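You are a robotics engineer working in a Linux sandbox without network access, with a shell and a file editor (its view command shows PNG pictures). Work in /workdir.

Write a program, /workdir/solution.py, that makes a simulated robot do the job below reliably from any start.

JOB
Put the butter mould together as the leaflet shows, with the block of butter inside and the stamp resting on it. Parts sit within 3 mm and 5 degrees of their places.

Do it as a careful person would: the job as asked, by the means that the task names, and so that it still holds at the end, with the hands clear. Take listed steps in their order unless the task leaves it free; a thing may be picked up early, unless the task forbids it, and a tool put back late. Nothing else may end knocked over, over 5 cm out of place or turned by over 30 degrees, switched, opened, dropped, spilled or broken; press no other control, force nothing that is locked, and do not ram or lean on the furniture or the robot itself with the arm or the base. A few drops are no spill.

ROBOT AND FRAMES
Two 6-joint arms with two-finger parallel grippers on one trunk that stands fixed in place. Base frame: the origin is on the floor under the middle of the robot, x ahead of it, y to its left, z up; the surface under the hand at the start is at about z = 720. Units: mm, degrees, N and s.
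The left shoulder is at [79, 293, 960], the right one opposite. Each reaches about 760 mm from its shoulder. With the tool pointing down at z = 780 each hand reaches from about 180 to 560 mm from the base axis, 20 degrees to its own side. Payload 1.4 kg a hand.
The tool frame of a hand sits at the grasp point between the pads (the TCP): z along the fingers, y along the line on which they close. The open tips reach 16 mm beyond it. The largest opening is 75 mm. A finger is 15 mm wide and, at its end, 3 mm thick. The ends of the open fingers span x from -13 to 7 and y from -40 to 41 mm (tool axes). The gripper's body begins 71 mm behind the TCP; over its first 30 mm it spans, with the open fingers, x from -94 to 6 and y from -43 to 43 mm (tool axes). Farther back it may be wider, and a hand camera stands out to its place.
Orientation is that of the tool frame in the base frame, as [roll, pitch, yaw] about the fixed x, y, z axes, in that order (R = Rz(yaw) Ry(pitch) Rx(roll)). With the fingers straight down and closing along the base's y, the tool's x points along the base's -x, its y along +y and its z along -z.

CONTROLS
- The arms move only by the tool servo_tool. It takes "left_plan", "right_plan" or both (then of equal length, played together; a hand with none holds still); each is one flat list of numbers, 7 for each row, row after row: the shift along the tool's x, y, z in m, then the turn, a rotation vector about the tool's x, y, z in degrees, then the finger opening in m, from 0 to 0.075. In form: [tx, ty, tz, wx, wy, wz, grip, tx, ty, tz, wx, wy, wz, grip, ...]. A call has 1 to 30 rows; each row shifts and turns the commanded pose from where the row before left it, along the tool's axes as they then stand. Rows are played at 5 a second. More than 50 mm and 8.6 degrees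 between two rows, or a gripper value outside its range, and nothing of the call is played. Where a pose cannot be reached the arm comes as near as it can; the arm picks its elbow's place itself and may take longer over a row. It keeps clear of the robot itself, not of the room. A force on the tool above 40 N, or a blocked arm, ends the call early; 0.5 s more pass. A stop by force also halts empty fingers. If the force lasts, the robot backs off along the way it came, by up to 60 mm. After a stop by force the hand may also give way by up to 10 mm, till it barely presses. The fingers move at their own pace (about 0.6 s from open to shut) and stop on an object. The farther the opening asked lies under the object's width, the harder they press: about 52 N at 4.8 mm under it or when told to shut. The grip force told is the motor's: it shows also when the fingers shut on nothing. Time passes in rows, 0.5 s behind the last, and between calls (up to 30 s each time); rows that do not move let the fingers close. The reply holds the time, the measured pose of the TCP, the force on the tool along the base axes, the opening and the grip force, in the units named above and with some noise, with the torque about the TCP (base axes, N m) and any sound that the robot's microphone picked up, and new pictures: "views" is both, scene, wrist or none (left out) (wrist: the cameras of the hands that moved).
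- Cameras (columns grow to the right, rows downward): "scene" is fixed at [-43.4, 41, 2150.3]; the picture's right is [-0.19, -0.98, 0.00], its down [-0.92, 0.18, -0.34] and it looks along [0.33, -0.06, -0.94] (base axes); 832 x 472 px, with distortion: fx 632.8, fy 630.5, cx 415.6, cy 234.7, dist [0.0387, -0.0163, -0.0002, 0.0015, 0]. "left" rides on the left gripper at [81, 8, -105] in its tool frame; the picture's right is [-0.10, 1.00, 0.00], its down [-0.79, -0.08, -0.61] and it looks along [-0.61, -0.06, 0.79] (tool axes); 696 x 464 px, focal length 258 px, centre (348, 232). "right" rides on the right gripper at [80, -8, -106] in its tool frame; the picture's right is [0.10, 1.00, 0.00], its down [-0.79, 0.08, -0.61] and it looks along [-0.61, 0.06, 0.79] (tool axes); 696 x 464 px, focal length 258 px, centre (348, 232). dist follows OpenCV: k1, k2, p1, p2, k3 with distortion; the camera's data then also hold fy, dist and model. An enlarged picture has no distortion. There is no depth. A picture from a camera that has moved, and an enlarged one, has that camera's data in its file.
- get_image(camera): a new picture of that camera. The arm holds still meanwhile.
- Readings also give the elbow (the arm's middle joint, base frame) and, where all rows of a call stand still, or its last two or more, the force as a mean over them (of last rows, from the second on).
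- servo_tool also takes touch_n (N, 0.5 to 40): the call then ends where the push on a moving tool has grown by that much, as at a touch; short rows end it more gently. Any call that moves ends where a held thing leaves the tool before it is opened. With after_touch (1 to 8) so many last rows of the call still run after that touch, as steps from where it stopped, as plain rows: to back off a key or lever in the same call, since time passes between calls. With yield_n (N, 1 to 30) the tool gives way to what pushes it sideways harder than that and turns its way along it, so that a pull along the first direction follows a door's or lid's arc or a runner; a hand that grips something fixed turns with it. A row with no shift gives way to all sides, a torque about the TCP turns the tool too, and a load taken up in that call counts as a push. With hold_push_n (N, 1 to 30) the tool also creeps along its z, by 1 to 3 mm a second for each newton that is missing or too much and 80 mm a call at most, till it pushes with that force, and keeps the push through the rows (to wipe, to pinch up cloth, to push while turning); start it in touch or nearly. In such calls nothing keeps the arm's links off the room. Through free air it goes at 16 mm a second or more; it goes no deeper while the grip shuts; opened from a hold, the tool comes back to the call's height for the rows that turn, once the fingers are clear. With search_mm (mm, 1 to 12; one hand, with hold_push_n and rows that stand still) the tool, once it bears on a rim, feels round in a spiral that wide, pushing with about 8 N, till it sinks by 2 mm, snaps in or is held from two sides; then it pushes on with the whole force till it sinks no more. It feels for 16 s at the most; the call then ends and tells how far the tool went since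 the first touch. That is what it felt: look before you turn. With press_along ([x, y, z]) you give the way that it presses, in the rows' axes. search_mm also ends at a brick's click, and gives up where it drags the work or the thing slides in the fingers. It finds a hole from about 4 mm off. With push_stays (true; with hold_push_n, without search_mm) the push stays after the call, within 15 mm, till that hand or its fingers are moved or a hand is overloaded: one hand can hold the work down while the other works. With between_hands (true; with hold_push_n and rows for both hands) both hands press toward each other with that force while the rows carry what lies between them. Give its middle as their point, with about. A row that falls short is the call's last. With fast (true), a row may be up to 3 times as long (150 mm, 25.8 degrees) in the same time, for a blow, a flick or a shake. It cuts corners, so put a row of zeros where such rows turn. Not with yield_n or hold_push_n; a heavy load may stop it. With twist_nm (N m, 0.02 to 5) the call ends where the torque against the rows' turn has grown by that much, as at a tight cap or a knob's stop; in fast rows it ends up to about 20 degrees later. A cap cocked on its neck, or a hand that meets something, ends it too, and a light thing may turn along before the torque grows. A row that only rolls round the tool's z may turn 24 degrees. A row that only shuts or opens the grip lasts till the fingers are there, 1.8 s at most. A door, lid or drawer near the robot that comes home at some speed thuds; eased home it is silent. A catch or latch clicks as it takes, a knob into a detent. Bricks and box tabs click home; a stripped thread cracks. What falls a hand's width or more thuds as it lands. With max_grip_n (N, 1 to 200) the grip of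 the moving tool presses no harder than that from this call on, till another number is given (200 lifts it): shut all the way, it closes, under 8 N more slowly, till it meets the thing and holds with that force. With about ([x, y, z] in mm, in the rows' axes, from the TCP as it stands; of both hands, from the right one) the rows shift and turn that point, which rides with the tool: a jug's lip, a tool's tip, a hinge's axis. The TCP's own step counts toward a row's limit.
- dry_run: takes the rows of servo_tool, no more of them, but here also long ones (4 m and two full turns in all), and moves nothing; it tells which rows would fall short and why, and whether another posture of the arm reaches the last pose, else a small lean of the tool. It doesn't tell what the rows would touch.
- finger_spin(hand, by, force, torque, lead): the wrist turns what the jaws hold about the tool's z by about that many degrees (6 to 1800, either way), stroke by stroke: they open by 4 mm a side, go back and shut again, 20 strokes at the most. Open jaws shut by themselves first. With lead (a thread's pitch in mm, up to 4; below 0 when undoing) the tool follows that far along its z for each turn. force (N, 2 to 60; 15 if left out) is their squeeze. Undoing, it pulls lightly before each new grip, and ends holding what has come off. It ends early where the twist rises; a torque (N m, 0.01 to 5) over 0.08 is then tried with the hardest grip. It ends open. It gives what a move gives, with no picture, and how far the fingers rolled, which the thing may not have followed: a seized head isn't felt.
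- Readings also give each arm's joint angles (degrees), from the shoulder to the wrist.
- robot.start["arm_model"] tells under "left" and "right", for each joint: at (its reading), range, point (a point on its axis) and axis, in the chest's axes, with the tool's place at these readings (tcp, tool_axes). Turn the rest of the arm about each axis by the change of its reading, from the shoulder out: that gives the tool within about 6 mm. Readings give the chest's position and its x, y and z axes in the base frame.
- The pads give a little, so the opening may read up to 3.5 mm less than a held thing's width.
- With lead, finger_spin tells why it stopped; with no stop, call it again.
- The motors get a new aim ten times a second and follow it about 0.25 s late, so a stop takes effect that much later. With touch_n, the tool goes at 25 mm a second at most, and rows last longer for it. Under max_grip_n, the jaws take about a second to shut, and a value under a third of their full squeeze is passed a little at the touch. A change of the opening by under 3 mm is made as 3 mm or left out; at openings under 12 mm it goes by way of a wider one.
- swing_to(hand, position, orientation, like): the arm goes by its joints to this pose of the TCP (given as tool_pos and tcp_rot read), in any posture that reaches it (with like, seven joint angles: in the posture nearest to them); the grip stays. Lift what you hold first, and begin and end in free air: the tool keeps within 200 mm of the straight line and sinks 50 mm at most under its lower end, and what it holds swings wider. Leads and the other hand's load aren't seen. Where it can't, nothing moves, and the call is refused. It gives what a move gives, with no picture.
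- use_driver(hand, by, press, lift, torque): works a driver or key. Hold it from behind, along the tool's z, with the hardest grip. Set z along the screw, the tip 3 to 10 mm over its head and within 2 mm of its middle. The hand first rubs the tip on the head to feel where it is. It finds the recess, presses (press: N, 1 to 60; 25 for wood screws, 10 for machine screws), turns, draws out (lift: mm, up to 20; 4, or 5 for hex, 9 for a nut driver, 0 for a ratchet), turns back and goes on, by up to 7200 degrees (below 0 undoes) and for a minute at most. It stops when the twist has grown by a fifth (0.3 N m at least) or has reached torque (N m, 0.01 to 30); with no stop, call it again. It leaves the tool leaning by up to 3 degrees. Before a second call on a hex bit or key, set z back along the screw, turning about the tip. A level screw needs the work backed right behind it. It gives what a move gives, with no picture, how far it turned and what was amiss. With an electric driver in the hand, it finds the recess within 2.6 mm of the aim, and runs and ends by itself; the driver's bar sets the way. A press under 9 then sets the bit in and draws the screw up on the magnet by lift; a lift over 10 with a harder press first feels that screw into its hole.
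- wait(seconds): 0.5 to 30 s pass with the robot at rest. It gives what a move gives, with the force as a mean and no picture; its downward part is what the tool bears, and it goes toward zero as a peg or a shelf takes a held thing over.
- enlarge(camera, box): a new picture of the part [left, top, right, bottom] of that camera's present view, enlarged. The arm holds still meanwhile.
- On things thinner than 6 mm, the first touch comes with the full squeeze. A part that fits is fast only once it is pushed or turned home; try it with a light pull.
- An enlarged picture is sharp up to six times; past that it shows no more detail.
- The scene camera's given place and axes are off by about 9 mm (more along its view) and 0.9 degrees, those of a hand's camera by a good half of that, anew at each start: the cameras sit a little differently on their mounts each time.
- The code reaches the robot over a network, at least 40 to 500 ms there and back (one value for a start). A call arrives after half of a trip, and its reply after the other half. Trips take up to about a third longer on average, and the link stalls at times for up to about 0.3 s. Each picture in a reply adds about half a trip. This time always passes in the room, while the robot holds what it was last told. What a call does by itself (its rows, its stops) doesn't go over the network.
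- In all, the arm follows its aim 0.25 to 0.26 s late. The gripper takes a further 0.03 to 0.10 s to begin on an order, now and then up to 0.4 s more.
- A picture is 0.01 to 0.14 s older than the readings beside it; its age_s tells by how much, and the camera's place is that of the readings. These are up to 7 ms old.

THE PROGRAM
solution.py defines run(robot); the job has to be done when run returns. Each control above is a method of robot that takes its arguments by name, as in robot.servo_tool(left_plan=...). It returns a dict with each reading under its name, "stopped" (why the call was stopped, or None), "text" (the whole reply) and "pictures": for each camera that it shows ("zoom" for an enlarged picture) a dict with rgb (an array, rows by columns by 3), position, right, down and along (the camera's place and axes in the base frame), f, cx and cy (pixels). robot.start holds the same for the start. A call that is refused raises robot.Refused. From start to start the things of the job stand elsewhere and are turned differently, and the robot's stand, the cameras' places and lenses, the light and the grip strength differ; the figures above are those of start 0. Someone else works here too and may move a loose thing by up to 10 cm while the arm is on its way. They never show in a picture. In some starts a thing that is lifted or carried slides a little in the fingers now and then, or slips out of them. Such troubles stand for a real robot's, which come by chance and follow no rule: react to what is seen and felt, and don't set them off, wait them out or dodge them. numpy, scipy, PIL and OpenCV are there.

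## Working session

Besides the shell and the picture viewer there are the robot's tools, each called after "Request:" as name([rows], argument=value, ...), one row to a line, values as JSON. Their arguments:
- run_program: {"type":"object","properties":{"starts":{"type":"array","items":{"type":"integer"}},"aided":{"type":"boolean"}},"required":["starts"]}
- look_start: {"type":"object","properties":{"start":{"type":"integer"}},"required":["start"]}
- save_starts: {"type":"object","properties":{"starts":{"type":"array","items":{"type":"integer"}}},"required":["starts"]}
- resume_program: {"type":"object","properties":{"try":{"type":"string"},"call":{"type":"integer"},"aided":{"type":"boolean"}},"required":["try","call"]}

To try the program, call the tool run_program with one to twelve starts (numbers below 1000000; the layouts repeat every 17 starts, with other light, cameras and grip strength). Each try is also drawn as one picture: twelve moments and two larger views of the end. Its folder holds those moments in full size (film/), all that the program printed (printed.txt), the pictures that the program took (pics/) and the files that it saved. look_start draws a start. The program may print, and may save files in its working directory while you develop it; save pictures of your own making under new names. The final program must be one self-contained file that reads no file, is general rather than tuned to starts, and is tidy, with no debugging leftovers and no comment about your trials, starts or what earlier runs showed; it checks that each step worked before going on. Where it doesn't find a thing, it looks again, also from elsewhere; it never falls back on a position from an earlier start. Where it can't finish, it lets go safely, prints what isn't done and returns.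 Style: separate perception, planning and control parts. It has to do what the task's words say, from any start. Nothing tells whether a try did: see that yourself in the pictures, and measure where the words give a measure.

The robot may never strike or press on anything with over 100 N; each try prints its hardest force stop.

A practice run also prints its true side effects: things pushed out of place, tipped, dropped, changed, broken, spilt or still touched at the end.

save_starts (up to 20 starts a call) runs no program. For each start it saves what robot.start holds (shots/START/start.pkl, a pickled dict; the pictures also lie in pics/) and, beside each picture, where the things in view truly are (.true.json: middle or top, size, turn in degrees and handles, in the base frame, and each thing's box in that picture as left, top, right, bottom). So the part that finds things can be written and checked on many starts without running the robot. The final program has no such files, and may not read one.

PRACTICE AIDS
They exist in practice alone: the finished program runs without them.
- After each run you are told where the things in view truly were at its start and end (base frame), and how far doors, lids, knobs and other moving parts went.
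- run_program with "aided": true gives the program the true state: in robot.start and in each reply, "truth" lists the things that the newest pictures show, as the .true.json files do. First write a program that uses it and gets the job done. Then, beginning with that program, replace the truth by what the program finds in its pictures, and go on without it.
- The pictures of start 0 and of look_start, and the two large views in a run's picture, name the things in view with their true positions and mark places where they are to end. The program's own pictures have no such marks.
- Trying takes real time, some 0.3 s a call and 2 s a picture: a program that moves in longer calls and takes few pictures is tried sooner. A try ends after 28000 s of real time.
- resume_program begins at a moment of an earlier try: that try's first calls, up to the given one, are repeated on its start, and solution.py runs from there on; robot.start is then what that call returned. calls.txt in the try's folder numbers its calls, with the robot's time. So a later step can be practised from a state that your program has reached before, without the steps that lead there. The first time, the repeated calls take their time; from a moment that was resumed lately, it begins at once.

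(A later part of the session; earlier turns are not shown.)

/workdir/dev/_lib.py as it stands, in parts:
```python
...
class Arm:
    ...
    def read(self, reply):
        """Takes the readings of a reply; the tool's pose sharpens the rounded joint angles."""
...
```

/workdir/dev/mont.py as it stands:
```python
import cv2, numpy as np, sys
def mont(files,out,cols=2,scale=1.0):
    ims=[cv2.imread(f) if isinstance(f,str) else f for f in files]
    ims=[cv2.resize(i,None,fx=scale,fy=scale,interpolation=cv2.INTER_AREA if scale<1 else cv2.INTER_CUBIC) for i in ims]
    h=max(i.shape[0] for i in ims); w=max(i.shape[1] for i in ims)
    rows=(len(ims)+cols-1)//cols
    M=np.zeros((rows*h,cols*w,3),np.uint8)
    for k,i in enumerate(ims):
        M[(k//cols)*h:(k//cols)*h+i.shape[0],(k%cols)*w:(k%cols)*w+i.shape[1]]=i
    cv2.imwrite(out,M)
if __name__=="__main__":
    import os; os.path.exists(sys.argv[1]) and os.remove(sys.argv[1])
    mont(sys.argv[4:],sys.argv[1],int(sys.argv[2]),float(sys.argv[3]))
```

```bash
cd /workdir && cat dev/span.sh; sh dev/span.sh runs/049_start219 305 372 | cut -c1-200; ls runs/049_start219
```

```text
#!/bin/bash
# span.sh rundir from to
awk -v a=$2 -v b=$3 '{n=substr($1,2)+0} n>=a && n<=b' $1/log.txt | cut -c1-${4:-135}
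[305 519s]    look 134 r Bu=0.72 
[305 519s]  taken, width 47.2 N 8.9 in hand [-3.4 -0.1  1.7 -0.1  3.2 -0.1]
[305 519s]  > deliver
[307 525s]    look 135 l B=0.68 S=0.98 S=1.00 E=0.99 E=0.95 H=0.96 Bu=0.92 
[308 525s]    look 136 r B=0.92 S=0.97 S=0.92 E=- E=0.89 H=0.91 Bu=0.75 
[308 525s]   REL [ 6.4  3.5 84.4 -0.4 -3.3 -0.4] base [497.7 -46.1] -29.6
[308 525s]  > _land
[318 546s]    look 137 l B=0.73 S=0.99 S=1.00 E=0.98 E=0.95 H=0.94 Bu=0.86 
[319 546s]    look 138 r B=0.98 S=0.99 S=0.98 E=- E=0.71 H=0.90 Bu=0.69 
[319 546s]   REL [ 0.7 -0.7 77.  -0.3  0.   0.4] base [497.7 -46.1] -29.7
[329 566s]    look 139 l B=0.74 S=0.99 S=1.00 E=- E=0.97 H=0.97 Bu=0.85 
[330 566s]    look 140 r B=- S=0.97 S=0.99 E=- E=0.65 H=0.90 Bu=0.92 
[330 566s]   REL [ 0.5  1.4 49.9  0.3  0.1  0.4] base [497.7 -46.1] -29.6
[338 589s]    look 141 l B=0.75 S=0.99 S=0.98 E=- E=0.99 H=0.94 Bu=0.95 
[339 589s]    look 142 r B=- S=0.97 S=0.99 E=- E=0.75 H=0.90 Bu=0.76 
[339 589s]   REL [ 0.6 -0.  58.7  0.7 -0.5 -0.1] base [497.8 -46.2] -29.6
[339 589s]  > _feel_along
[341 592s]    look 143 l B=0.70 S=0.99 S=1.00 E=- E=0.99 H=0.95 Bu=0.88 
[342 592s]    look 144 r B=- S=0.99 S=0.96 E=- E=0.49 H=0.89 Bu=0.94 
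[342 592s]   REL [ 1.1  1.6 44.9  0.4 -0.   0.2] base [497.8 -46.2] -29.6
[342 592s]  > _feel_along
[344 594s]    look 145 l B=0.73 S=1.00 S=1.00 E=- E=0.97 H=0.92 Bu=0.89 
[345 594s]    look 146 r B=- S=0.97 S=0.91 E=- E=0.76 H=0.92 Bu=0.98 
[345 594s]   REL [-0.1 -0.6 38.3 -0.2  0.4  0. ] base [497.9 -46.2] -29.6
[345 594s]  > _feel_along
[347 597s]    look 147 l B=0.73 S=0.98 S=1.00 E=- E=0.99 H=0.96 Bu=0.89 
[348 597s]    look 148 r B=- S=0.95 S=0.88 E=1.00 E=0.76 H=0.86 Bu=1.00 
[348 597s]   REL [ 2.3  1.7 22.7  0.6 -0.1 -0.1] base [497.9 -46.3] -29.6
[348 597s]  > push_home True
[348 597s]  > _centre
[358 617s]    look 149 l B=0.77 S=1.00 S=0.99 E=- E=1.00 H=0.88 Bu=0.90 
[359 617s]    look 150 r B=- S=0.93 S=0.95 E=- E=0.69 H=0.88 Bu=1.00 
[359 617s]   REL [ 2.   0.1 27.5  0.2 -0.4  0.1] base [497.9 -46.2] -29.6
[365 628s]    look 151 l B=0.73 S=0.99 S=1.00 E=- E=1.00 H=0.88 Bu=0.91 
[366 628s]    look 152 r B=- S=0.94 S=0.90 E=- E=0.86 H=0.85 Bu=0.92 
[366 628s]   REL [ 0.8  0.5 33.3  0.6  0.2 -0. ] base [497.9 -46.3] -29.6
[366 628s]  > push_home True
[366 628s]  > let_go
[369 634s]  > _check_seated
[370 634s]    look 153 l B=0.74 S=0.96 S=1.00 E=0.93 E=0.90 H=0.97 Bu=1.00 
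[371 634s]    look 154 r B=1.00 S=0.97 S=0.96 E=1.00 E=0.93 H=0.91 Bu=0.78 
[371 634s]   REL [ 2.   3.3 -0.1 -0.3  0.   0.1] base [498.  -46.2] -29.6
[371 634s]  SEATED butter
[371 634s] === PLAN stamp right cost 0.4 [  1.3  -4.7  52.6  18.3 -14.  103.8] SEAT [0. 0.]
calls.txt
film
film.png
find_090.pkl
find_410.pkl
find_430.pkl
fit_013.pkl
fit_016.pkl
fit_017.pkl
fit_044.pkl
fit_045.pkl
fit_048.pkl
fit_051.pkl
fit_054.pkl
fit_055.pkl
fit_056.pkl
fit_079.pkl
fit_144.pkl
fit_155.pkl
fit_156.pkl
fit_157.pkl
fit_160.pkl
fit_170.pkl
fit_171.pkl
fit_172.pkl
fit_180.pkl
fit_190.pkl
fit_205.pkl
fit_206.pkl
log.txt
moves.pkl
ov_001.jpg
ov_002.jpg
ov_003.jpg
ov_004.jpg
ov_005.jpg
ov_006.jpg
ov_007.jpg
ov_008.jpg
ov_009.jpg
ov_010.jpg
ov_011.jpg
ov_012.jpg
ov_013.jpg
ov_014.jpg
ov_015.jpg
ov_016.jpg
ov_017.jpg
ov_018.jpg
ov_019.jpg
ov_020.jpg
ov_021.jpg
ov_022.jpg
ov_023.jpg
ov_024.jpg
ov_025.jpg
ov_026.jpg
ov_027.jpg
ov_028.jpg
ov_029.jpg
ov_030.jpg
ov_031.jpg
ov_032.jpg
ov_033.jpg
ov_034.jpg
ov_035.jpg
ov_036.jpg
ov_037.jpg
ov_038.jpg
ov_039.jpg
ov_040.jpg
ov_041.jpg
ov_042.jpg
ov_043.jpg
ov_044.jpg
ov_045.jpg
ov_046.jpg
ov_047.jpg
ov_048.jpg
ov_049.jpg
ov_050.jpg
ov_051.jpg
ov_052.jpg
ov_053.jpg
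ov_054.jpg
ov_055.jpg
ov_056.jpg
ov_057.jpg
ov_058.jpg
ov_059.jpg
ov_060.jpg
ov_061.jpg
ov_062.jpg
ov_063.jpg
ov_064.jpg
ov_065.jpg
ov_066.jpg
ov_067.jpg
ov_068.jpg
ov_069.jpg
ov_070.jpg
ov_071.jpg
ov_072.jpg
ov_073.jpg
ov_074.jpg
ov_075.jpg
ov_076.jpg
ov_077.jpg
ov_078.jpg
ov_079.jpg
ov_080.jpg
ov_081.jpg
ov_082.jpg
ov_083.jpg
ov_084.jpg
ov_085.jpg
ov_086.jpg
ov_087.jpg
ov_088.jpg
ov_089.jpg
ov_090.jpg
ov_091.jpg
ov_092.jpg
ov_093.jpg
ov_094.jpg
ov_095.jpg
ov_096.jpg
ov_097.jpg
ov_098.jpg
ov_099.jpg
ov_100.jpg
ov_101.jpg
ov_102.jpg
ov_103.jpg
ov_104.jpg
ov_105.jpg
ov_106.jpg
ov_107.jpg
ov_108.jpg
ov_109.jpg
ov_110.jpg
ov_111.jpg
ov_112.jpg
ov_113.jpg
ov_114.jpg
ov_115.jpg
ov_116.jpg
ov_117.jpg
ov_118.jpg
ov_119.jpg
ov_120.jpg
ov_121.jpg
ov_122.jpg
ov_123.jpg
ov_124.jpg
ov_125.jpg
ov_126.jpg
ov_127.jpg
ov_128.jpg
ov_129.jpg
ov_130.jpg
ov_131.jpg
ov_132.jpg
ov_133.jpg
ov_134.jpg
ov_135.jpg
ov_136.jpg
ov_137.jpg
ov_138.jpg
ov_139.jpg
ov_140.jpg
ov_141.jpg
ov_142.jpg
ov_143.jpg
ov_144.jpg
ov_145.jpg
ov_146.jpg
ov_147.jpg
ov_148.jpg
ov_149.jpg
ov_150.jpg
ov_151.jpg
ov_152.jpg
ov_153.jpg
ov_154.jpg
ov_155.jpg
ov_156.jpg
ov_157.jpg
ov_158.jpg
ov_159.jpg
ov_160.jpg
ov_161.jpg
ov_162.jpg
ov_163.jpg
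ov_164.jpg
ov_165.jpg
ov_166.jpg
ov_167.jpg
ov_168.jpg
ov_169.jpg
ov_170.jpg
ov_171.jpg
ov_172.jpg
ov_173.jpg
ov_174.jpg
ov_175.jpg
ov_176.jpg
ov_177.jpg
ov_178.jpg
ov_179.jpg
ov_180.jpg
ov_181.jpg
ov_182.jpg
ov_183.jpg
ov_184.jpg
ov_185.jpg
ov_186.jpg
ov_187.jpg
ov_188.jpg
ov_189.jpg
ov_190.jpg
ov_191.jpg
ov_192.jpg
ov_193.jpg
ov_194.jpg
ov_195.jpg
ov_196.jpg
ov_197.jpg
ov_198.jpg
ov_199.jpg
ov_200.jpg
ov_201.jpg
ov_202.jpg
ov_203.jpg
ov_204.jpg
ov_205.jpg
ov_206.jpg
ov_207.jpg
ov_208.jpg
ov_209.jpg
ov_210.jpg
ov_211.jpg
ov_212.jpg
ov_213.jpg
ov_214.jpg
ov_215.jpg
ov_216.jpg
ov_217.jpg
ov_218.jpg
ov_219.jpg
ov_220.jpg
ov_221.jpg
pics
printed.txt
solution.py
state_000.pkl
state_022.pkl
state_063.pkl
state_084.pkl
state_096.pkl
state_146.pkl
state_206.pkl
state_247.pkl
state_291.pkl
state_371.pkl
state_376.pkl
state_403.pkl
state_426.pkl
state_478.pkl
```

```bash
cd /workdir && cat src/26_parts.py
```

```text
# Each material's colours from full light to deep shade, where the table looks like TABLE_COLOUR, and their scatter.
Material = collections.namedtuple("Material", "shades scatter")
TABLE_COLOUR = (160, 134, 104)
TABLE_TOP = Material(((185, 157, 124), TABLE_COLOUR, (120, 97, 70)), 3.5)
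PALE_WOOD = Material(((265, 220, 165), (225, 182, 132), (180, 138, 85), (110, 78, 36)), 6)
RACK_WOOD = Material(((205, 165, 116), (159, 124, 80), (106, 76, 34), (70, 45, 10)), 5)
ORANGE_WOOD = Material(((230, 170, 116), (160, 102, 42), (115, 68, 15), (80, 44, 5)), 7)
DARK_WOOD = Material(((135, 100, 86), (105, 66, 40), (81, 45, 12), (52, 27, 4)), 7)
RED = Material(((220, 100, 90), (150, 55, 42), (80, 16, 4)), 14)
YELLOW = Material(((278, 258, 180), (235, 215, 130), (200, 180, 80), (150, 124, 44)), 10)
WHITE = Material(((290, 285, 272), (225, 215, 200), (175, 167, 155)), 7)
BROWN_INK = Material(((200, 150, 90), (140, 80, 35), (100, 35, 20)), 14)
MATERIALS = (TABLE_TOP, PALE_WOOD, RACK_WOOD, ORANGE_WOOD, DARK_WOOD, RED, YELLOW, WHITE, BROWN_INK)

Grasps = collections.namedtuple("Grasps", "tools width cost")
PITCHES = range(-60, 61, 10)
ROLL_SHARES = np.array([0, -0.5, 0.5, -1, 1])
ROLL_COSTS = 1.5 * ROLL_SHARES ** 2


def pinches(spots, roll=0.0, rest=np.eye(4)):
    """Tool poses in a part's frame, for spots (x, y, z, yaw, width, cost) where the pads meet it as it lies at `rest`.

    A pitch leans the hand within the pads' plane. Each grasp has a row of rolls, which lean it across; the part follows
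    the pads as they shut, so it is always held as by the first of the row.
    """
    rows = np.array([spot + way for spot in spots for way in itertools.product((0, 180), PITCHES)], float)
    x, y, z, yaw, width, cost, flip, pitch = rows.T
    upright, lean = inverse(rest) @ shift(x, y, z) @ turn("z", yaw + flip) @ DOWN, turn("y", pitch) @ shift(*-PAD)
    return Grasps(upright[:, None] @ turn("x", roll * ROLL_SHARES if roll else [0]) @ lean[:, None], width, cost + (pitch / 30) ** 2)


def slanted(grasps):
    """Makes each roll a grasp of its own, for a thing that stays flat on the table under a light grip."""
    return Grasps(grasps.tools.reshape(-1, 1, 4, 4), np.repeat(grasps.width, len(ROLL_SHARES)),
                  np.add.outer(grasps.cost, ROLL_COSTS).ravel())


def joined(*sets):
    return Grasps(*map(np.concatenate, zip(*sets)))


@dataclasses.dataclass(eq=False)
class Fit:
    """How a part goes into the mould. Poses are in the base's frame."""

    seats: tuple                # its places; each lists the poses that are as good as one another
    slack: tuple                # how loosely it sits there (mm, degrees)
    rim: float                  # how far above its seat it first meets the mould
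    corner: tuple               # the corner of its underside that goes in first
    entry: tuple                # rows of that corner's offset, the part's pitch, roll and yaw, and the corner's push (N);
                                # offsets and pushes count outward and upward
    press: float = 4.0          # the force that presses it home
    stride: float = 26.0        # how far it is lowered between two looks
    drop: float = 0.0           # where the seat is too wide to guide it: about how far above that it is centred and let go


@dataclasses.dataclass(eq=False)
class Kind:
    """A sort of thing. Its frame lies in the middle of its underside, with x along its length."""

    name: str
    shape: Shape
    material: Material
    grasps: Grasps = None
    fit: Fit = None
    rests: tuple = (np.eye(4),)     # the ways in which it can lie on the table
    sway: float = 0.0               # how far it may lean across as it is let go, and still sink upright
    play: float = 24.0              # how much wider than the part the fingers open to take it
    force: float = 200.0            # the most that they may squeeze it
    soft: bool = False              # whether it gives in the grip
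    hold: tuple = (1, 0.3, 1, 0.4, 1, 0.4)      # how loosely it sits between the pads (mm, degrees)
    twins: tuple = ()               # the axes and angles of turns after which it looks almost the same
    reversible: bool = False        # whether it is the same upside down
    marks: tuple = ()               # another material, and the boxes where it shows


def frame_boxes(outer, inner, heights):
    """Four walls round a rectangular opening."""
    return ([box(outer[0], (sign * inner[1] / 2, sign * outer[1] / 2), heights) for sign in (1, -1)]
            + [box((sign * inner[0] / 2, sign * outer[0] / 2), outer[1], heights) for sign in (1, -1)])


def rack_shape(length, width, spacing, gap):
    rails = [box(length, (centre + sign * gap, centre + sign * (gap + 7)), (0, 24))
             for centre in (spacing, -spacing) for sign in (1, -1)]
    return Shape([box(length, width, (0, RACK_FLOOR))] + rails)


def drum(radius, heights):
    """Boxes that together are about round."""
    return [box(2 * radius * math.cos(angle), 2 * radius * math.sin(angle), heights) for angle in np.radians(range(15, 90, 15))]


def both_ways(seat):
    return seat, seat @ turn("z", 180)


def on_side(width, height):
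    return tuple(shift(0, -sign * height / 2, width / 2) @ turn("x", -sign * 90) for sign in (1, -1))


def on_end(length, height):
    return tuple(shift(-sign * height / 2, 0, length / 2) @ turn("y", sign * 90) for sign in (1, -1))


RACK_FLOOR, SLOT_FLOOR, BASE_TOP = 8.0, 12.0, 22.0
STAMP_ON_SIDE = both_ways(shift(0, -20, 27.7) @ turn("x", -105))

BASE = Kind(
    "base",
    Shape([box(230, 140, (0, SLOT_FLOOR)), box(230, 54, (0, BASE_TOP))] + frame_boxes((230, 140), (161, 80), (0, BASE_TOP))),
    PALE_WOOD,
    pinches([(x, y, 25, 0, width, (x / 50) ** 2 + abs(y) / 30) for x in (-60, -30, 0, 30, 60)
             for y, width in ((0, 54), (55, 30), (-55, 30))]),
    play=9.0)
SIDE_BOARD = Kind(
    "side board",
    Shape([box(131.6, (-1, 6), (0, 70)), box(93, 12, (0, 70))]
          + [box((sign * 57.5, sign * end), 12, (0, height)) for sign in (1, -1) for end, height in ((65.8, 70), (80, 54))]),
    ORANGE_WOOD,
    joined(pinches([(sign * x, 0, z, 0, 12, (x / 45) ** 2) for x, z in ((20, 55), (36, 55), (55, 55), (68, 44))
                    for sign in (1, -1)] + [(0, 0, 55, 0, 12, 0)], 6),
           *(pinches([(x, apply(rest, (0, 0, width / 2))[1], z, 0, width, (x / 55) ** 2 + (z - 11) / 4) for z in (11, 16)
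                      for x, width in ((-78, 54), (-48, 70), (0, 70), (48, 70), (78, 54))], 10, rest) for rest in on_side(12, 70))),
    Fit(seats=tuple((turn("z", yaw) @ shift(0, 33.5, SLOT_FLOOR),) for yaw in (0, 180)),
        slack=(0.35, 0.35, 0.15, 1.0, 0.1, 0.15), rim=10.0, corner=(80, 6),
        entry=(((-6, -3.5, 6), (4, 11, 0), (0, 0, 0)),
               ((-6, 0, 5.5), (4, 11, 0), (0, 3, -1.2)),
               ((-5, 0, 2), (4, 3, 0), (0, 1.5, -3)),
               ((0, 0, 1), (4, 0, 0), (3.5, 0, -1.5)),
               ((0, 0, 0), (0, 0, 0), (0, 0, -5)))),
    rests=(np.eye(4), *on_side(12, 70), *on_end(160, 54)), twins=(("x", 180), ("y", 180), ("z", 180)))
END_BOARD = Kind(
    "end board",
    Shape([box(64, 10, (0, 60))], spacing=3.0),
    DARK_WOOD,
    joined(pinches([(x, 0, z, 0, 10, (x / 12) ** 2 + (z - 46) / 8) for x in (-8, -4, 0, 4, 8) for z in (46, 53)], 6),
           *(pinches([(0, 0, z, yaw, width, (z - 10) / 4) for yaw, width in ((90, 64), (0, 60)) for z in (10, 15.5)], 10, rest)
             for rest in on_side(10, 60))),
    Fit(seats=tuple(both_ways(shift(x, 0, BASE_TOP) @ turn("z", 90)) for x in (52, -52)),
        slack=(0.5, 0.5, 0.15, 0.4, 0.2, 0.4), rim=60.0, corner=(32, 5),
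        entry=(((-1.3, -3, 56), (8, 12, 0), (0, 0, 0)),
               ((0, 0, 56), (8, 12, 0), (0, 2.5, -1.2)),
               ((0.5, 0, 55), (8, 3, 0), (0, 1.2, -1.5)),
               ((1, 0, 53), (4, 0, 0), (0, 0, -1)),
               ((1, 0, 53), (1, 0, 3), (0, 0, -1)),
               ((1, 0, 53), (1, 0, -3), (0, 0, -1)),
               ((-1, 0, 50), (0, 0, 3), (0, 0, -1)),
               ((0, 0, 48), (0, 0, 0), (0, 0, -1)))),
    rests=(np.eye(4), *on_side(10, 60), *on_end(64, 60)), twins=(("y", 90),), reversible=True)
HOOP = Kind(
    "hoop",
    Shape(frame_boxes((158, 104), (134.5, 80.5), (0, 16))),
    RED,
    pinches([(x, y, z, 90, 11.75, (y / 12) ** 2 + (z - 14) / 4) for x in (73.1, -73.1) for y in (-8, 0, 8) for z in (14, 17)]
            + [(x, y, 14, 0, 11.75, abs(x) / 40) for x in (-40, 0, 40) for y in (46.1, -46.1)], 14),
    Fit(seats=(both_ways(shift(z=SLOT_FLOOR + 54)),), slack=(1.0, 0.7, 0.2, 0.2, 0.2, 0.4), rim=16.0, corner=(67.25, 40.25),
        entry=(((3, 3.5, 11), (2, 5, 0), (0, 0, 0)),
               ((-1, -0.5, 10), (2, 5, 0), (-2, -2.5, -0.7)),
               ((-1, -0.5, 8), (1, 3, 1.2), (-1, -2, -2)),
               ((-1, -0.5, 8), (1, 3, -1.2), (-1, -2, -2)),
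               ((0, 0, 2), (0, 0, 0), (0, 0, -3)))),
    play=18.0, reversible=True)
BUTTER = Kind(
    "butter",
    Shape([box(88, 50, (0, 46))], radius=3.0, spacing=3.0),
    YELLOW,
    joined(pinches([(0, 0, 45, 0, 50, 0)]),
           *(pinches([(0, 0, 35, 0, 46, 1)], rest=rest) for rest in on_side(50, 46)),
           *(pinches([(0, 0, 70, 0, 50, 2), (0, 0, 70, 90, 46, 2)], rest=rest) for rest in on_end(88, 46))),
    Fit(seats=(both_ways(shift(z=BASE_TOP)),), slack=(1.8, 1.5, 0.5, 0.5, 0.5, 1.5), rim=60.0, corner=(0, 0),
        entry=(((0, 0, 58), (0, 0, 0), (0, 0, 0)),
               ((0, 0, 51), (0, 0, 0), (0, 0, 0))), press=0.0, stride=12.0, drop=28.0),
    rests=(np.eye(4), *on_side(50, 46), *on_end(88, 46)), play=25.0, force=8.0, soft=True,
    hold=(1.2, 0.3, 1.2, 0.5, 3, 0.5), twins=(("x", 90),), reversible=True)
STAMP = Kind(
    "stamp",
    Shape([box(91, 52, (0, 10))], bulk=[box(24, 24, (10, 58)), box(16, 30, (10, 58)), box(30, 16, (10, 58))], spacing=3.0),
    PALE_WOOD,
    joined(pinches([(0, 0, 48, yaw, 30, 0) for yaw in range(0, 180, 15)]),
           *(pinches([(*apply(rest, (0, 0, 46)), 90, 30, 1)], rest=rest) for rest in STAMP_ON_SIDE)),
    Fit(seats=(both_ways(shift(z=BASE_TOP + 46)),), slack=(1.0, 1.0, 0.8, 0.6, 0.6, 1.0), rim=14.0, corner=(45.5, 26),
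        entry=(((-2, -2, 10), (3, 5, 0), (0, 0, 0)),
               ((1, 1, 9), (3, 5, 0), (1.5, 1.5, -0.5)),
               ((0.5, 0.5, 6), (0, 0, 0), (0.5, 0.5, -0.5)),
               ((0, 0, 4), (0, 0, 0), (0, 0, 0))), press=0.5, drop=4.0),
    rests=(np.eye(4), *STAMP_ON_SIDE), sway=25.0, play=28.0, hold=(1, 0.3, 1, 0.4, 1, 1),
    marks=(DARK_WOOD, [box(20, 20, (26, 56))]))
LONG_RACK = Kind("long rack", rack_shape(130, 124, 40, 7), RACK_WOOD,
                 slanted(pinches([(x, y, 23.5, 0, 28, (x / 50) ** 2) for x in (-45, -22, 0, 22, 45) for y in (40, -40)], 9)),
                 play=20.0, force=15.0)
SHORT_RACK = Kind("short rack", rack_shape(80, 104, 30, 6), RACK_WOOD,
                  slanted(pinches([(x, y, 23.5, 0, 26, (x / 30) ** 2) for x in (-22, 0, 22) for y in (30, -30)], 9)),
                  play=20.0, force=15.0)
SLAB = Kind("slab", Shape([box(140, 100, (0, 10))]), WHITE)
LEAFLET = Kind("leaflet", Shape([box(420, (0, 2), (0, 305))], bulk=[box(400, (4, 110), (80, 140))], spacing=8.0), WHITE,
               rests=(turn("x", -30),),
               marks=(BROWN_INK, [box((x - 24, x + 24), (0, 1), (z - 12, z + 12))
                                  for x, z in ((-151, 192), (-51, 202), (50, 78), (152, 66))]))
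PAIL = np.array(drum(70, (0, 70)) + drum(98, (70, 150)))
PAIL_RIM = 78.0, 140.0      # its radius and its height

RACKS = {LONG_RACK: (SIDE_BOARD, 40), SHORT_RACK: (END_BOARD, 30)}
STEPS = (SIDE_BOARD, END_BOARD, HOOP, BUTTER, STAMP)
```

```bash
cd /workdir && for d in runs/048_* runs/049_*; do python3 - "$d" <<'E'
import sys,re
d=sys.argv[1]
try: L=open(d+'/log.txt').read().split('\n')
except: sys.exit()
for i,l in enumerate(L):
    if 'SEATED butter' in l:
        rel=[x for x in L[:i] if 'REL' in x]
        j=max(k for k in range(i) if '> let_go' in L[k])
        before=[x for x in L[:j] if 'REL' in x][-1]
        tk=[x for x in L[:j] if 'taken' in x][-1]
        pl=[x for x in L[:j] if 'PLAN' in x][-1]
        f=lambda s: re.search(r'REL (\[.*?\])',s).group(1)
        print(d[5:],pl.split()[5],re.search(r'cost [\d.]+ (\[.*?\])',pl).group(1),f(before),'->',f(rel[-1]),tk.split('width')[1][:12],L[j].split()[0],l.split()[0])
E
done
```

```text
048_start200 right [  3.  -0.  51.   0.   0. 180.] [-0.6  0.6 25.4  0.1  0.4 -0.3] -> [-0.8  0.1 -0.1 -0.   0.  -0.2]  47.0 N 7.6  [404 [409
048_start201 right [  4.9  -0.   49.6  31.3  -0.  177.3] [-0.1  1.5 36.9  0.3  0.1  0.1] -> [-1.   2.2 -0.3 -0.1  0.1 -0.1]  46.9 N 8.0  [498 [503
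048_start202 right [  4.   -0.   50.4  15.7  -0.  179.3] [-2.4  2.2 26.8  0.4  0.6 -0.3] -> [-0.   2.1 -0.2  0.1 -0.  -0.2]  47.6 N 5.6  [315 [324
048_start203 right [  4.   -0.   50.4  15.7  -0.  179.3] [-0.2  0.6 32.   0.2 -0.   0.1] -> [-0.3  0.3  0.  -0.   0.   0. ]  47.0 N 8.4  [307 [312
048_start204 right [  3.  -0.  51.   0.   0. 180.] [ 0.   0.6 31.3  0.5  0.3 -0.1] -> [ 0.   0.2  0.  -0.   0.   0. ]  47.1 N 7.2  [314 [319
048_start205 right [  4.9  -0.   49.6  31.3  -0.  177.3] [-0.6 -0.2 31.5 -0.4 -0.5 -0. ] -> [-0.1 -0.3 -0.2 -0.   0.  -0.1]  47.1 N 7.8  [284 [289
048_start206 right [ -6.7   0.   45.4   0.  -60.    0. ] [-0.3  0.  30.4  0.1  0.2  0.3] -> [-0.5 -0.5 -0.   0.  -0.  -0.3]  47.1 N 7.4  [366 [371
048_start207 right [  6.7  -0.   45.4  90.   -0.  155.9] [-0.5 -0.1 36.2  0.1 -0.   0. ] -> [ 0.3 -0.4 -0.2  0.  -0.   0.1]  47.2 N 7.9  [275 [280
048_start208 right [ -4.9   0.   49.6   0.  -20.    0. ] [-0.6 -0.8 28.9 -0.  -0.1 -0.5] -> [-0.1 -0.9 -0.   0.1  0.  -0. ]  47.1 N 7.8  [350 [359
048_start209 left [  4.9  -0.   49.6  31.3  -0.  177.3] [ 0.  -0.5 39.3 -0.   0.3 -0.1] -> [-0.4 -0.5  0.1  0.   0.  -0.1]  47.0 N 6.9  [254 [259
048_start210 right [ 0.4  0.  51.7  0.  30.   0. ] [-0.7  0.2 32.   0.2  0.9  0.2] -> [-0.2 -0.5 -0.   0.  -0.  -0.2]  46.8 N 8.3  [336 [341
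048_start211 right [ -4.9   0.   49.6   0.  -20.    0. ] [-0.2  0.2 35.4  0.2 -0.1 -0.1] -> [ 0.6 -0.1  0.   0.  -0.  -0.1]  47.0 N 7.4  [342 [347
049_start200 right [  4.   -0.   50.4  15.7  -0.  179.3] [ 0.4  0.6 30.7 -0.3 -0.2 -0.3] -> [ 0.4  0.8 -0.  -0.   0.  -0.1]  47.0 N 7.3  [455 [460
049_start212 right [  4.   -0.   50.4  15.7  -0.  179.3] [ 1.  -0.5 25.7 -0.  -0.1  0.1] -> [ 1.  -0.3 -0.2 -0.  -0.   0. ]  47.0 N 7.4  [448 [453
049_start213 right [  3.  -0.  51.   0.   0. 180.] [-0.8  0.4 27.7  0.3 -0.1  0. ] -> [-0.2  0.2 -0.1 -0.   0.  -0.1]  46.7 N 9.8  [284 [289
049_start214 right [ -4.    0.   50.4   0.  -10.    0. ] [ 0.1  0.1 31.5 -0.2  0.2  0.2] -> [-0.7  0.2 -0.1  0.   0.   0. ]  47.0 N 8.5  [284 [289
049_start216 right [  3.  -0.  51.   0.   0. 180.] [ 0.1  0.5 28.6 -0.  -0.   0.2] -> [ 0.2  0.2 -0.1 -0.   0.   0.1]  47.2 N 7.2  [273 [278
049_start218 right [  4.   -0.   50.4  15.7  -0.  179.3] [-0.1  0.4 32.5  0.2 -0.3  0.1] -> [-0.1  0.2 -0.1 -0.   0.   0.1]  46.9 N 8.2  [339 [344
049_start219 right [  4.   -0.   50.4  15.7  -0.  179.3] [ 0.8  0.5 33.3  0.6  0.2 -0. ] -> [ 2.   3.3 -0.1 -0.3  0.   0.1]  47.2 N 8.9  [366 [371
049_start220 right [  4.   -0.   50.4  15.7  -0.  179.3] [ 0.5 -0.2 31.  -0.2  0.1  0. ] -> [ 0.7 -0.1 -0.2 -0.  -0.   0. ]  47.2 N 6.7  [297 [302
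049_start221 right [  3.  -0.  51.   0.   0. 180.] [-0.2 -0.8 29.3  0.1  0.2 -0.2] -> [ 0.6 -3.  -0.2  0.1 -0.   0.1]  47.5 N 5.9  [326 [331
049_start223 right [ -6.7   0.   45.4   0.  -60.    0. ] [ 0.1  0.6 32.7  0.   0.1 -0. ] -> [-0.3  0.2 -0.1  0.   0.  -0.3]  46.6 N 8.9  [352 [357
049_start234 right [  3.  -0.  51.   0.   0. 180.] [-0.3 -0.8 28.8  0.1  0.3 -0.1] -> [-0.2 -1.1 -0.2 -0.1 -0.2 -0.1]  46.9 N 7.6  [400 [405
```

```bash
cd /workdir && cat src/70_arm.py src/24_hand.py; grep -n "def release_height" -A16 src/62_plan.py; grep -n "def release_opening" -A6 src/*.py
```

```text
# ----------------------------------------------------------------------------
# Control
# ----------------------------------------------------------------------------

class Drag:
    """How far an arm's joints rest from their aims: each droops, and trails by its friction. Both are learnt."""

    USUAL_FRICTION = np.array([0.32, 1.55, 0.9, 0.8, 0.7, 0.7])
    SCATTER = np.array([0.08, 0.15, 0.25, 0.3, 0.12, 0.12])
    SAG = np.array([0.1, 0.25, 0.3, 0.7, 0.7, 0.4])

    def __init__(self):
        self.state = np.c_[np.zeros(6), self.USUAL_FRICTION]
        self.covariance = np.c_[self.SAG, 0.25 * self.USUAL_FRICTION][:, None] ** 2 * np.eye(2)

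    @staticmethod
    def _terms(joints, direction):
        """What droop and friction count for; the shoulder's friction grows as the arm leans out."""
        load = np.array([1, 0.75 + 0.65 * math.sin(math.radians(joints[1])), 1, 1, 1, 1])
        return np.c_[np.ones(6), direction * load]

    def aim(self, joints, direction=0):
        """The aims that bring the joints to some angles, if they get there moving in these directions."""
        return joints + (self.state * self._terms(joints, direction)).sum(axis=1)

    def doubt(self, amount):
        """Allows for a change of posture or load."""
        self.covariance += (amount * np.c_[self.SAG, 0.1 * self.USUAL_FRICTION])[:, None] ** 2 * np.eye(2)

    def learn(self, joints, direction, aim, roughness):
        """Takes in where the joints came to rest for some aims; direction 0 tells nothing."""
        terms = self._terms(joints, direction) * (direction != 0)[:, None]
        shared = (self.covariance @ terms[..., None])[..., 0]
        gain = shared / ((terms * shared).sum(axis=1) + (roughness * self.SCATTER) ** 2)[:, None]
        self.state = self.state + gain * np.clip(aim - self.aim(joints, direction), -2, 2)[:, None]
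        self.covariance = self.covariance - gain[..., None] * shared[:, None]


class Arm:
    """Drives one arm by its joints, leading each by as much as it drags."""

    LEAST_STEP = np.array([0.06, 0.12, 0.15, 0.15, 0.12, 0.15])

    def __init__(self, robot, side):
        self.robot, self.side, self.linkage, self.drag = robot, side, Linkage(side), Drag()
        self.read(robot.start)
        self.aim, self.direction, self.adrift, self.opening = self.joints.copy(), np.zeros(6), True, FULL_OPENING

    def read(self, reply):
        """Takes the readings of a reply; the tool's pose sharpens the rounded joint angles."""
        joints = np.delete(reply[f"{self.side}_joint angles"], 2)
        rotation = Rotation.from_euler("xyz", reply[f"{self.side}_tcp_rot"], degrees=True).as_matrix()
        miss = to_twist(inverse(self.linkage.forward(joints)) @ pose(rotation, reply[f"{self.side}_tool_pos"]))
        weights = np.array([0.3, 0.3, 0.3, 1, 1, 1])
        system = np.vstack([self.linkage.jacobian(joints) * weights[:, None], np.eye(6)])
        self.joints = joints + np.linalg.lstsq(system, np.r_[miss * weights, np.zeros(6)], rcond=None)[0]
        self.width, self.reply = reply[f"{self.side}_grip_width"], reply

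    def _steps(self, start, end, speed):
        """Aims from `start` to `end`, a row apart."""
        count = 1
        while True:
            aims = np.linspace(start, end, count + 1)
            tools = self.linkage.forward(aims)
            longest = max((np.array(list(map(offset, tools, tools[1:]))) / (speed, 7.5)).max(),
                          np.abs(end - start).max() / count / max(0.2 * speed, 1.0))
            if longest <= 1:
                return list(aims[1:])
            count = max(count + 1, math.ceil(count * longest))

    def _play(self, aims, **options):
        """Sends the aims as rows; tells whether all of them were played."""
        for first in range(0, len(aims), 30):
            batch = aims[first:first + 30]
            tools = self.linkage.forward([self.aim] + batch)
            rows = [np.r_[to_twist(step) * (1e-3, 1e-3, 1e-3, 1, 1, 1), self.opening * 1e-3]
                    for step in inverse(tools[:-1]) @ tools[1:]]
            self.read(self.robot.servo_tool(**{f"{self.side}_plan": np.ravel(rows).tolist()}, **options))
            self.aim = batch[-1]
            if self.reply["stopped"] or any("out of reach" in key for key in self.reply):
                self.aim, self.direction, self.adrift = self.drag.aim(self.joints), np.zeros(6), True
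                self.drag.doubt(3)
                return False
        return True

    def follow(self, path, speed=30.0, free=True):
        """Moves through joint targets at `speed` mm a row. A move through free air teaches how the joints drag."""
        aims, here, moved, direction = [self.aim], self.joints, np.zeros(6), self.direction
        for target in np.clip(path, self.linkage.LOW + 1, self.linkage.HIGH - 1.5):
            moving = np.abs(target - here) > self.LEAST_STEP
            moved = np.where(moving, np.where(moved * (target - here) > 0, moved, 0) + target - here, moved)
            turning, direction = moving & (np.sign(moved) != direction), np.where(moving, np.sign(moved), direction)
            if turning.any():
                aims += self._steps(aims[-1], np.where(turning, self.drag.aim(here, 0.7 * direction), aims[-1]), 45)
            still = np.clip(aims[-1], self.drag.aim(here, -1), self.drag.aim(here, 1))
            aims += self._steps(aims[-1], np.where(moving, self.drag.aim(target, direction), still), speed)
            here = np.where(moving, target, here)
        self.drag.doubt(0.08 + 0.02 * np.abs(here - self.joints).max())
        start, self.direction, done = self.joints, direction, self._play(aims[1:] + aims[-1:])
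        if done and free:
            stirred, short = direction * (self.joints - start) > 0.05, direction * (here - self.joints) > 0
            telling = (np.abs(moved) > 2 * self.LEAST_STEP) & (stirred | short)
            self.drag.learn(self.joints, direction * telling, self.aim, 1 + (speed / 15) ** 2)
        return done

    def relax(self):
        """Stops pushing against whatever the tool bears on."""
        self.direction = np.zeros(6)
        return self._play(self._steps(self.aim, self.drag.aim(self.joints), 6))

    def anchor(self):
        """Sends the aim as an absolute pose; at the start and after a stop the robot's own may differ from it."""
        tool = self.linkage.forward(self.aim)
        angles = Rotation.from_matrix(tool[:3, :3]).as_euler("xyz", degrees=True)
        self.read(self.robot.swing_to(hand=self.side, position=tool[:3, 3].tolist(), orientation=angles.tolist(),
                                      like=np.insert(self.aim, 2, 0).tolist()))
        self.adrift, self.direction, self.drag = False, np.zeros(6), Drag()

    def grip(self, opening, force):
        """Sets the fingers, and waits until they have come to rest."""
        self.opening = opening
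        self.drag.doubt(0.7)
        for _ in range(4):
            before = self.width
            self._play([self.aim] * 3, max_grip_n=force)
            if abs(self.width - opening) < 1.5 or abs(self.width - before) < 1.0:
                return
TABLE = 720.0
FULL_OPENING = 75.0
DOWN = pose(np.diag([-1.0, 1.0, -1.0]))
PAD, TIP = np.array([-3.0, 0.0, 6.0]), np.array([0.0, 0.0, 16.0])

# A finger in the tool's frame, from its tip back: z, the x of its back edge, and its thickness.
FINGER = np.array([(16, -4.8, 2.5), (11, -9.4, 3.5), (6, -14.0, 4.4), (0, -18.9, 5.5), (-8, -23.9, 6.8),
                   (-14, -27.7, 8.7), (-20, -31.6, 11.3), (-30, -41, 15.5), (-40, -56, 19.7), (-50, -72, 26),
                   (-60, -95, 32)])
FINGER_FRONT = 6.0
HAND_BODY = [box((-95, 7), 96, (-90, -60)), box((-74, -14), 60, (-200, -90))]
HAND_CAMERA = [box((-14, 78), 24, (-122, -106)), box((74, 102), 42, (-128, -100))]
ARM_LINKS = [box(84, 76, (-40, 300)), box(84, 76, (-40, 288)), box((-100, 36), 68, (-30, 106))]


def finger_boxes(opening):
    return [box((back, FINGER_FRONT + 1), (sign * opening / 2, sign * (opening / 2 + thickness + 0.5)), (low, high + 0.5))
            for sign in (1, -1) for (high, _, _), (low, back, thickness) in zip(FINGER, FINGER[1:])]


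def arm_solids(linkage, joints, opening, with_camera=True):
    *links, _, tool = linkage.frames(joints)
    gripper = finger_boxes(opening) + HAND_BODY + (HAND_CAMERA if with_camera else [])
    return [(frame, link[None]) for frame, link in zip(links, ARM_LINKS)] + [(tool, np.array(gripper))]


FINGER_BALLS = np.array([(x, sign * thickness / 2, min(z, 16 - thickness / 2), thickness / 2)
                         for sign in (1, -1) for z, back, thickness in FINGER
                         for x in np.linspace(back + thickness / 2, FINGER_FRONT - thickness / 2, 4)])
HAND_BALLS = np.vstack([FINGER_BALLS, fill_with_balls(HAND_BODY + HAND_CAMERA) + (0, 0, 0, 3)])
HAND_BALL_SIDES = np.r_[np.sign(FINGER_BALLS[:, 1]), np.zeros(len(HAND_BALLS) - len(FINGER_BALLS))]
LINK_BALLS = [fill_with_balls([link]) + (0, 0, 0, 6) for link in ARM_LINKS]


class FingerOutline:
    """The outline of the two fingers as their own camera sees it; it serves as a Shape."""

    radius = 0.0

    def __init__(self, opening):
        back = [(x, 0, z) for z, x, _ in FINGER[:7]]
        front = [(FINGER_FRONT, 0, FINGER[0, 0])] + [(FINGER_FRONT, thickness, z) for z, _, thickness in FINGER[:9]]
        pieces = np.array([pair for line in (back, front) for pair in zip(line, line[1:])]) + (0, opening / 2, 0)
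        pieces = np.vstack([pieces, pieces * (1, -1, 1)])
        self.edge = np.repeat(np.arange(len(pieces)), 3)
        self.along = (pieces[:, 1] - pieces[:, 0])[self.edge]
        self.points = pieces[self.edge, 0] + self.along * np.tile((0.2, 0.5, 0.8), len(pieces))[:, None]
        self.face_a = self.face_b = np.zeros_like(self.points)

    def edges_from(self, eye):
        return np.arange(len(self.points)), self.points, np.ones(len(self.points), bool)

203:    def release_height(self, part, seat):
204-        """How far above its seat a held part has to be let go, for the fingers to have room to open."""
205-        heights = part.kind.fit.drop * np.linspace(0.8, 1.4, 25)
206-        tools = self.world.base.pose @ shift(z=heights) @ seat @ inverse(part.link.value)
207-        return heights[clearance(hand_balls(tools, release_opening(part.parent.width)), self._obstacles([part]), 2.5).argmax()]
208-
209-    # From hand to hand
210-
211-    def _meeting_cost(self, carry):
212-        """How cramped two arms are, among things and with each other, as a part passes from one to the other."""
213-        part, sequel, obstacles = carry.thing, carry.sequel, self._obstacles([carry.thing])
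214-        giver, taker = (self.world.hands[one.side].linkage for one in (carry, sequel))
215-        giving, taking, opening = carry.place @ carry.held, carry.place @ sequel.taken, sequel.width + part.kind.play
216-        apart = clearance(arm_balls(taker, taker.inverse(np.array([taking, hover(taking)])), opening),
217-                          arm_solids(giver, giver.inverse(giving), FULL_OPENING))
218-        offered = np.vstack([hand_balls(giving, FULL_OPENING), placed_balls(carry.place, part.shape.balls)])
219-        return (penalty(apart.min(), 30, 55) + penalty(clearance(offered, obstacles), 25, 50)
src/62_plan.py:59:def release_opening(width):
src/62_plan.py-60-    return np.minimum(width + 9, FULL_OPENING)
src/62_plan.py-61-
src/62_plan.py-62-
src/62_plan.py-63-@functools.cache
src/62_plan.py-64-def seat_costs(kind, index):
src/62_plan.py-65-    """How cramped the hand is in the mould with each grasp: an array for each pose of one seat."""
```

```bash
cd /workdir && cat dev/t_moves.py; python3 dev/t_moves.py runs/049_start219 360 370 | cut -c1-220; python3 dev/t_moves.py runs/049_start221 320 330 | cut -c1-220;  python3 dev/t_moves.py runs/049_start220 293 301 | cut -c1-220
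```

```text
"""python3 t_moves.py run from to : tool misses of the moves"""
from offline import *
M=pickle.load(open(f'/workdir/runs/{sys.argv[1]}/moves.pkl','rb'))
np.set_printoptions(precision=2)
for m in M:
    if 'call' in m and int(sys.argv[2])<=m['call']<=int(sys.argv[3]):
        L=Linkage(m['side']); a,b,c=L.forward(m['path'][-1]),L.forward(m['q']),L.forward(m['q0'])
        print(m['call'],m['by'][-1][:8],'F' if m['free'] else 'c','step',(a-c)[:3,3].round(1),'miss',(b-a)[:3,3].round(1),'dq',m['q']-m['path'][-1],''.join('-0+'[int(d)+1] for d in m['dir']),'f',np.round(m['force']))Traceback (most recent call last):
  File "/workdir/dev/t_moves.py", line 3, in <module>
    M=pickle.load(open(f'/workdir/runs/{sys.argv[1]}/moves.pkl','rb'))
                  ~~~~^^^^^^^^^^^^^^^^^^^^^^^^^^^^^^^^^^^^^^^^^^^^^^^
FileNotFoundError: [Errno 2] No such file or directory: '/workdir/runs/runs/049_start219/moves.pkl'
Traceback (most recent call last):
  File "/workdir/dev/t_moves.py", line 3, in <module>
    M=pickle.load(open(f'/workdir/runs/{sys.argv[1]}/moves.pkl','rb'))
                  ~~~~^^^^^^^^^^^^^^^^^^^^^^^^^^^^^^^^^^^^^^^^^^^^^^^
FileNotFoundError: [Errno 2] No such file or directory: '/workdir/runs/runs/049_start221/moves.pkl'
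Traceback (most recent call last):
  File "/workdir/dev/t_moves.py", line 3, in <module>
    M=pickle.load(open(f'/workdir/runs/{sys.argv[1]}/moves.pkl','rb'))
                  ~~~~^^^^^^^^^^^^^^^^^^^^^^^^^^^^^^^^^^^^^^^^^^^^^^^
FileNotFoundError: [Errno 2] No such file or directory: '/workdir/runs/runs/049_start220/moves.pkl'
```

```bash
cd /workdir && python3 dev/mont.py /tmp/m.png 2 0.9 runs/049_start219/ov_151.jpg runs/049_start219/ov_152.jpg runs/049_start219/ov_153.jpg runs/049_start219/ov_154.jpg
```

```text
(no output)
```

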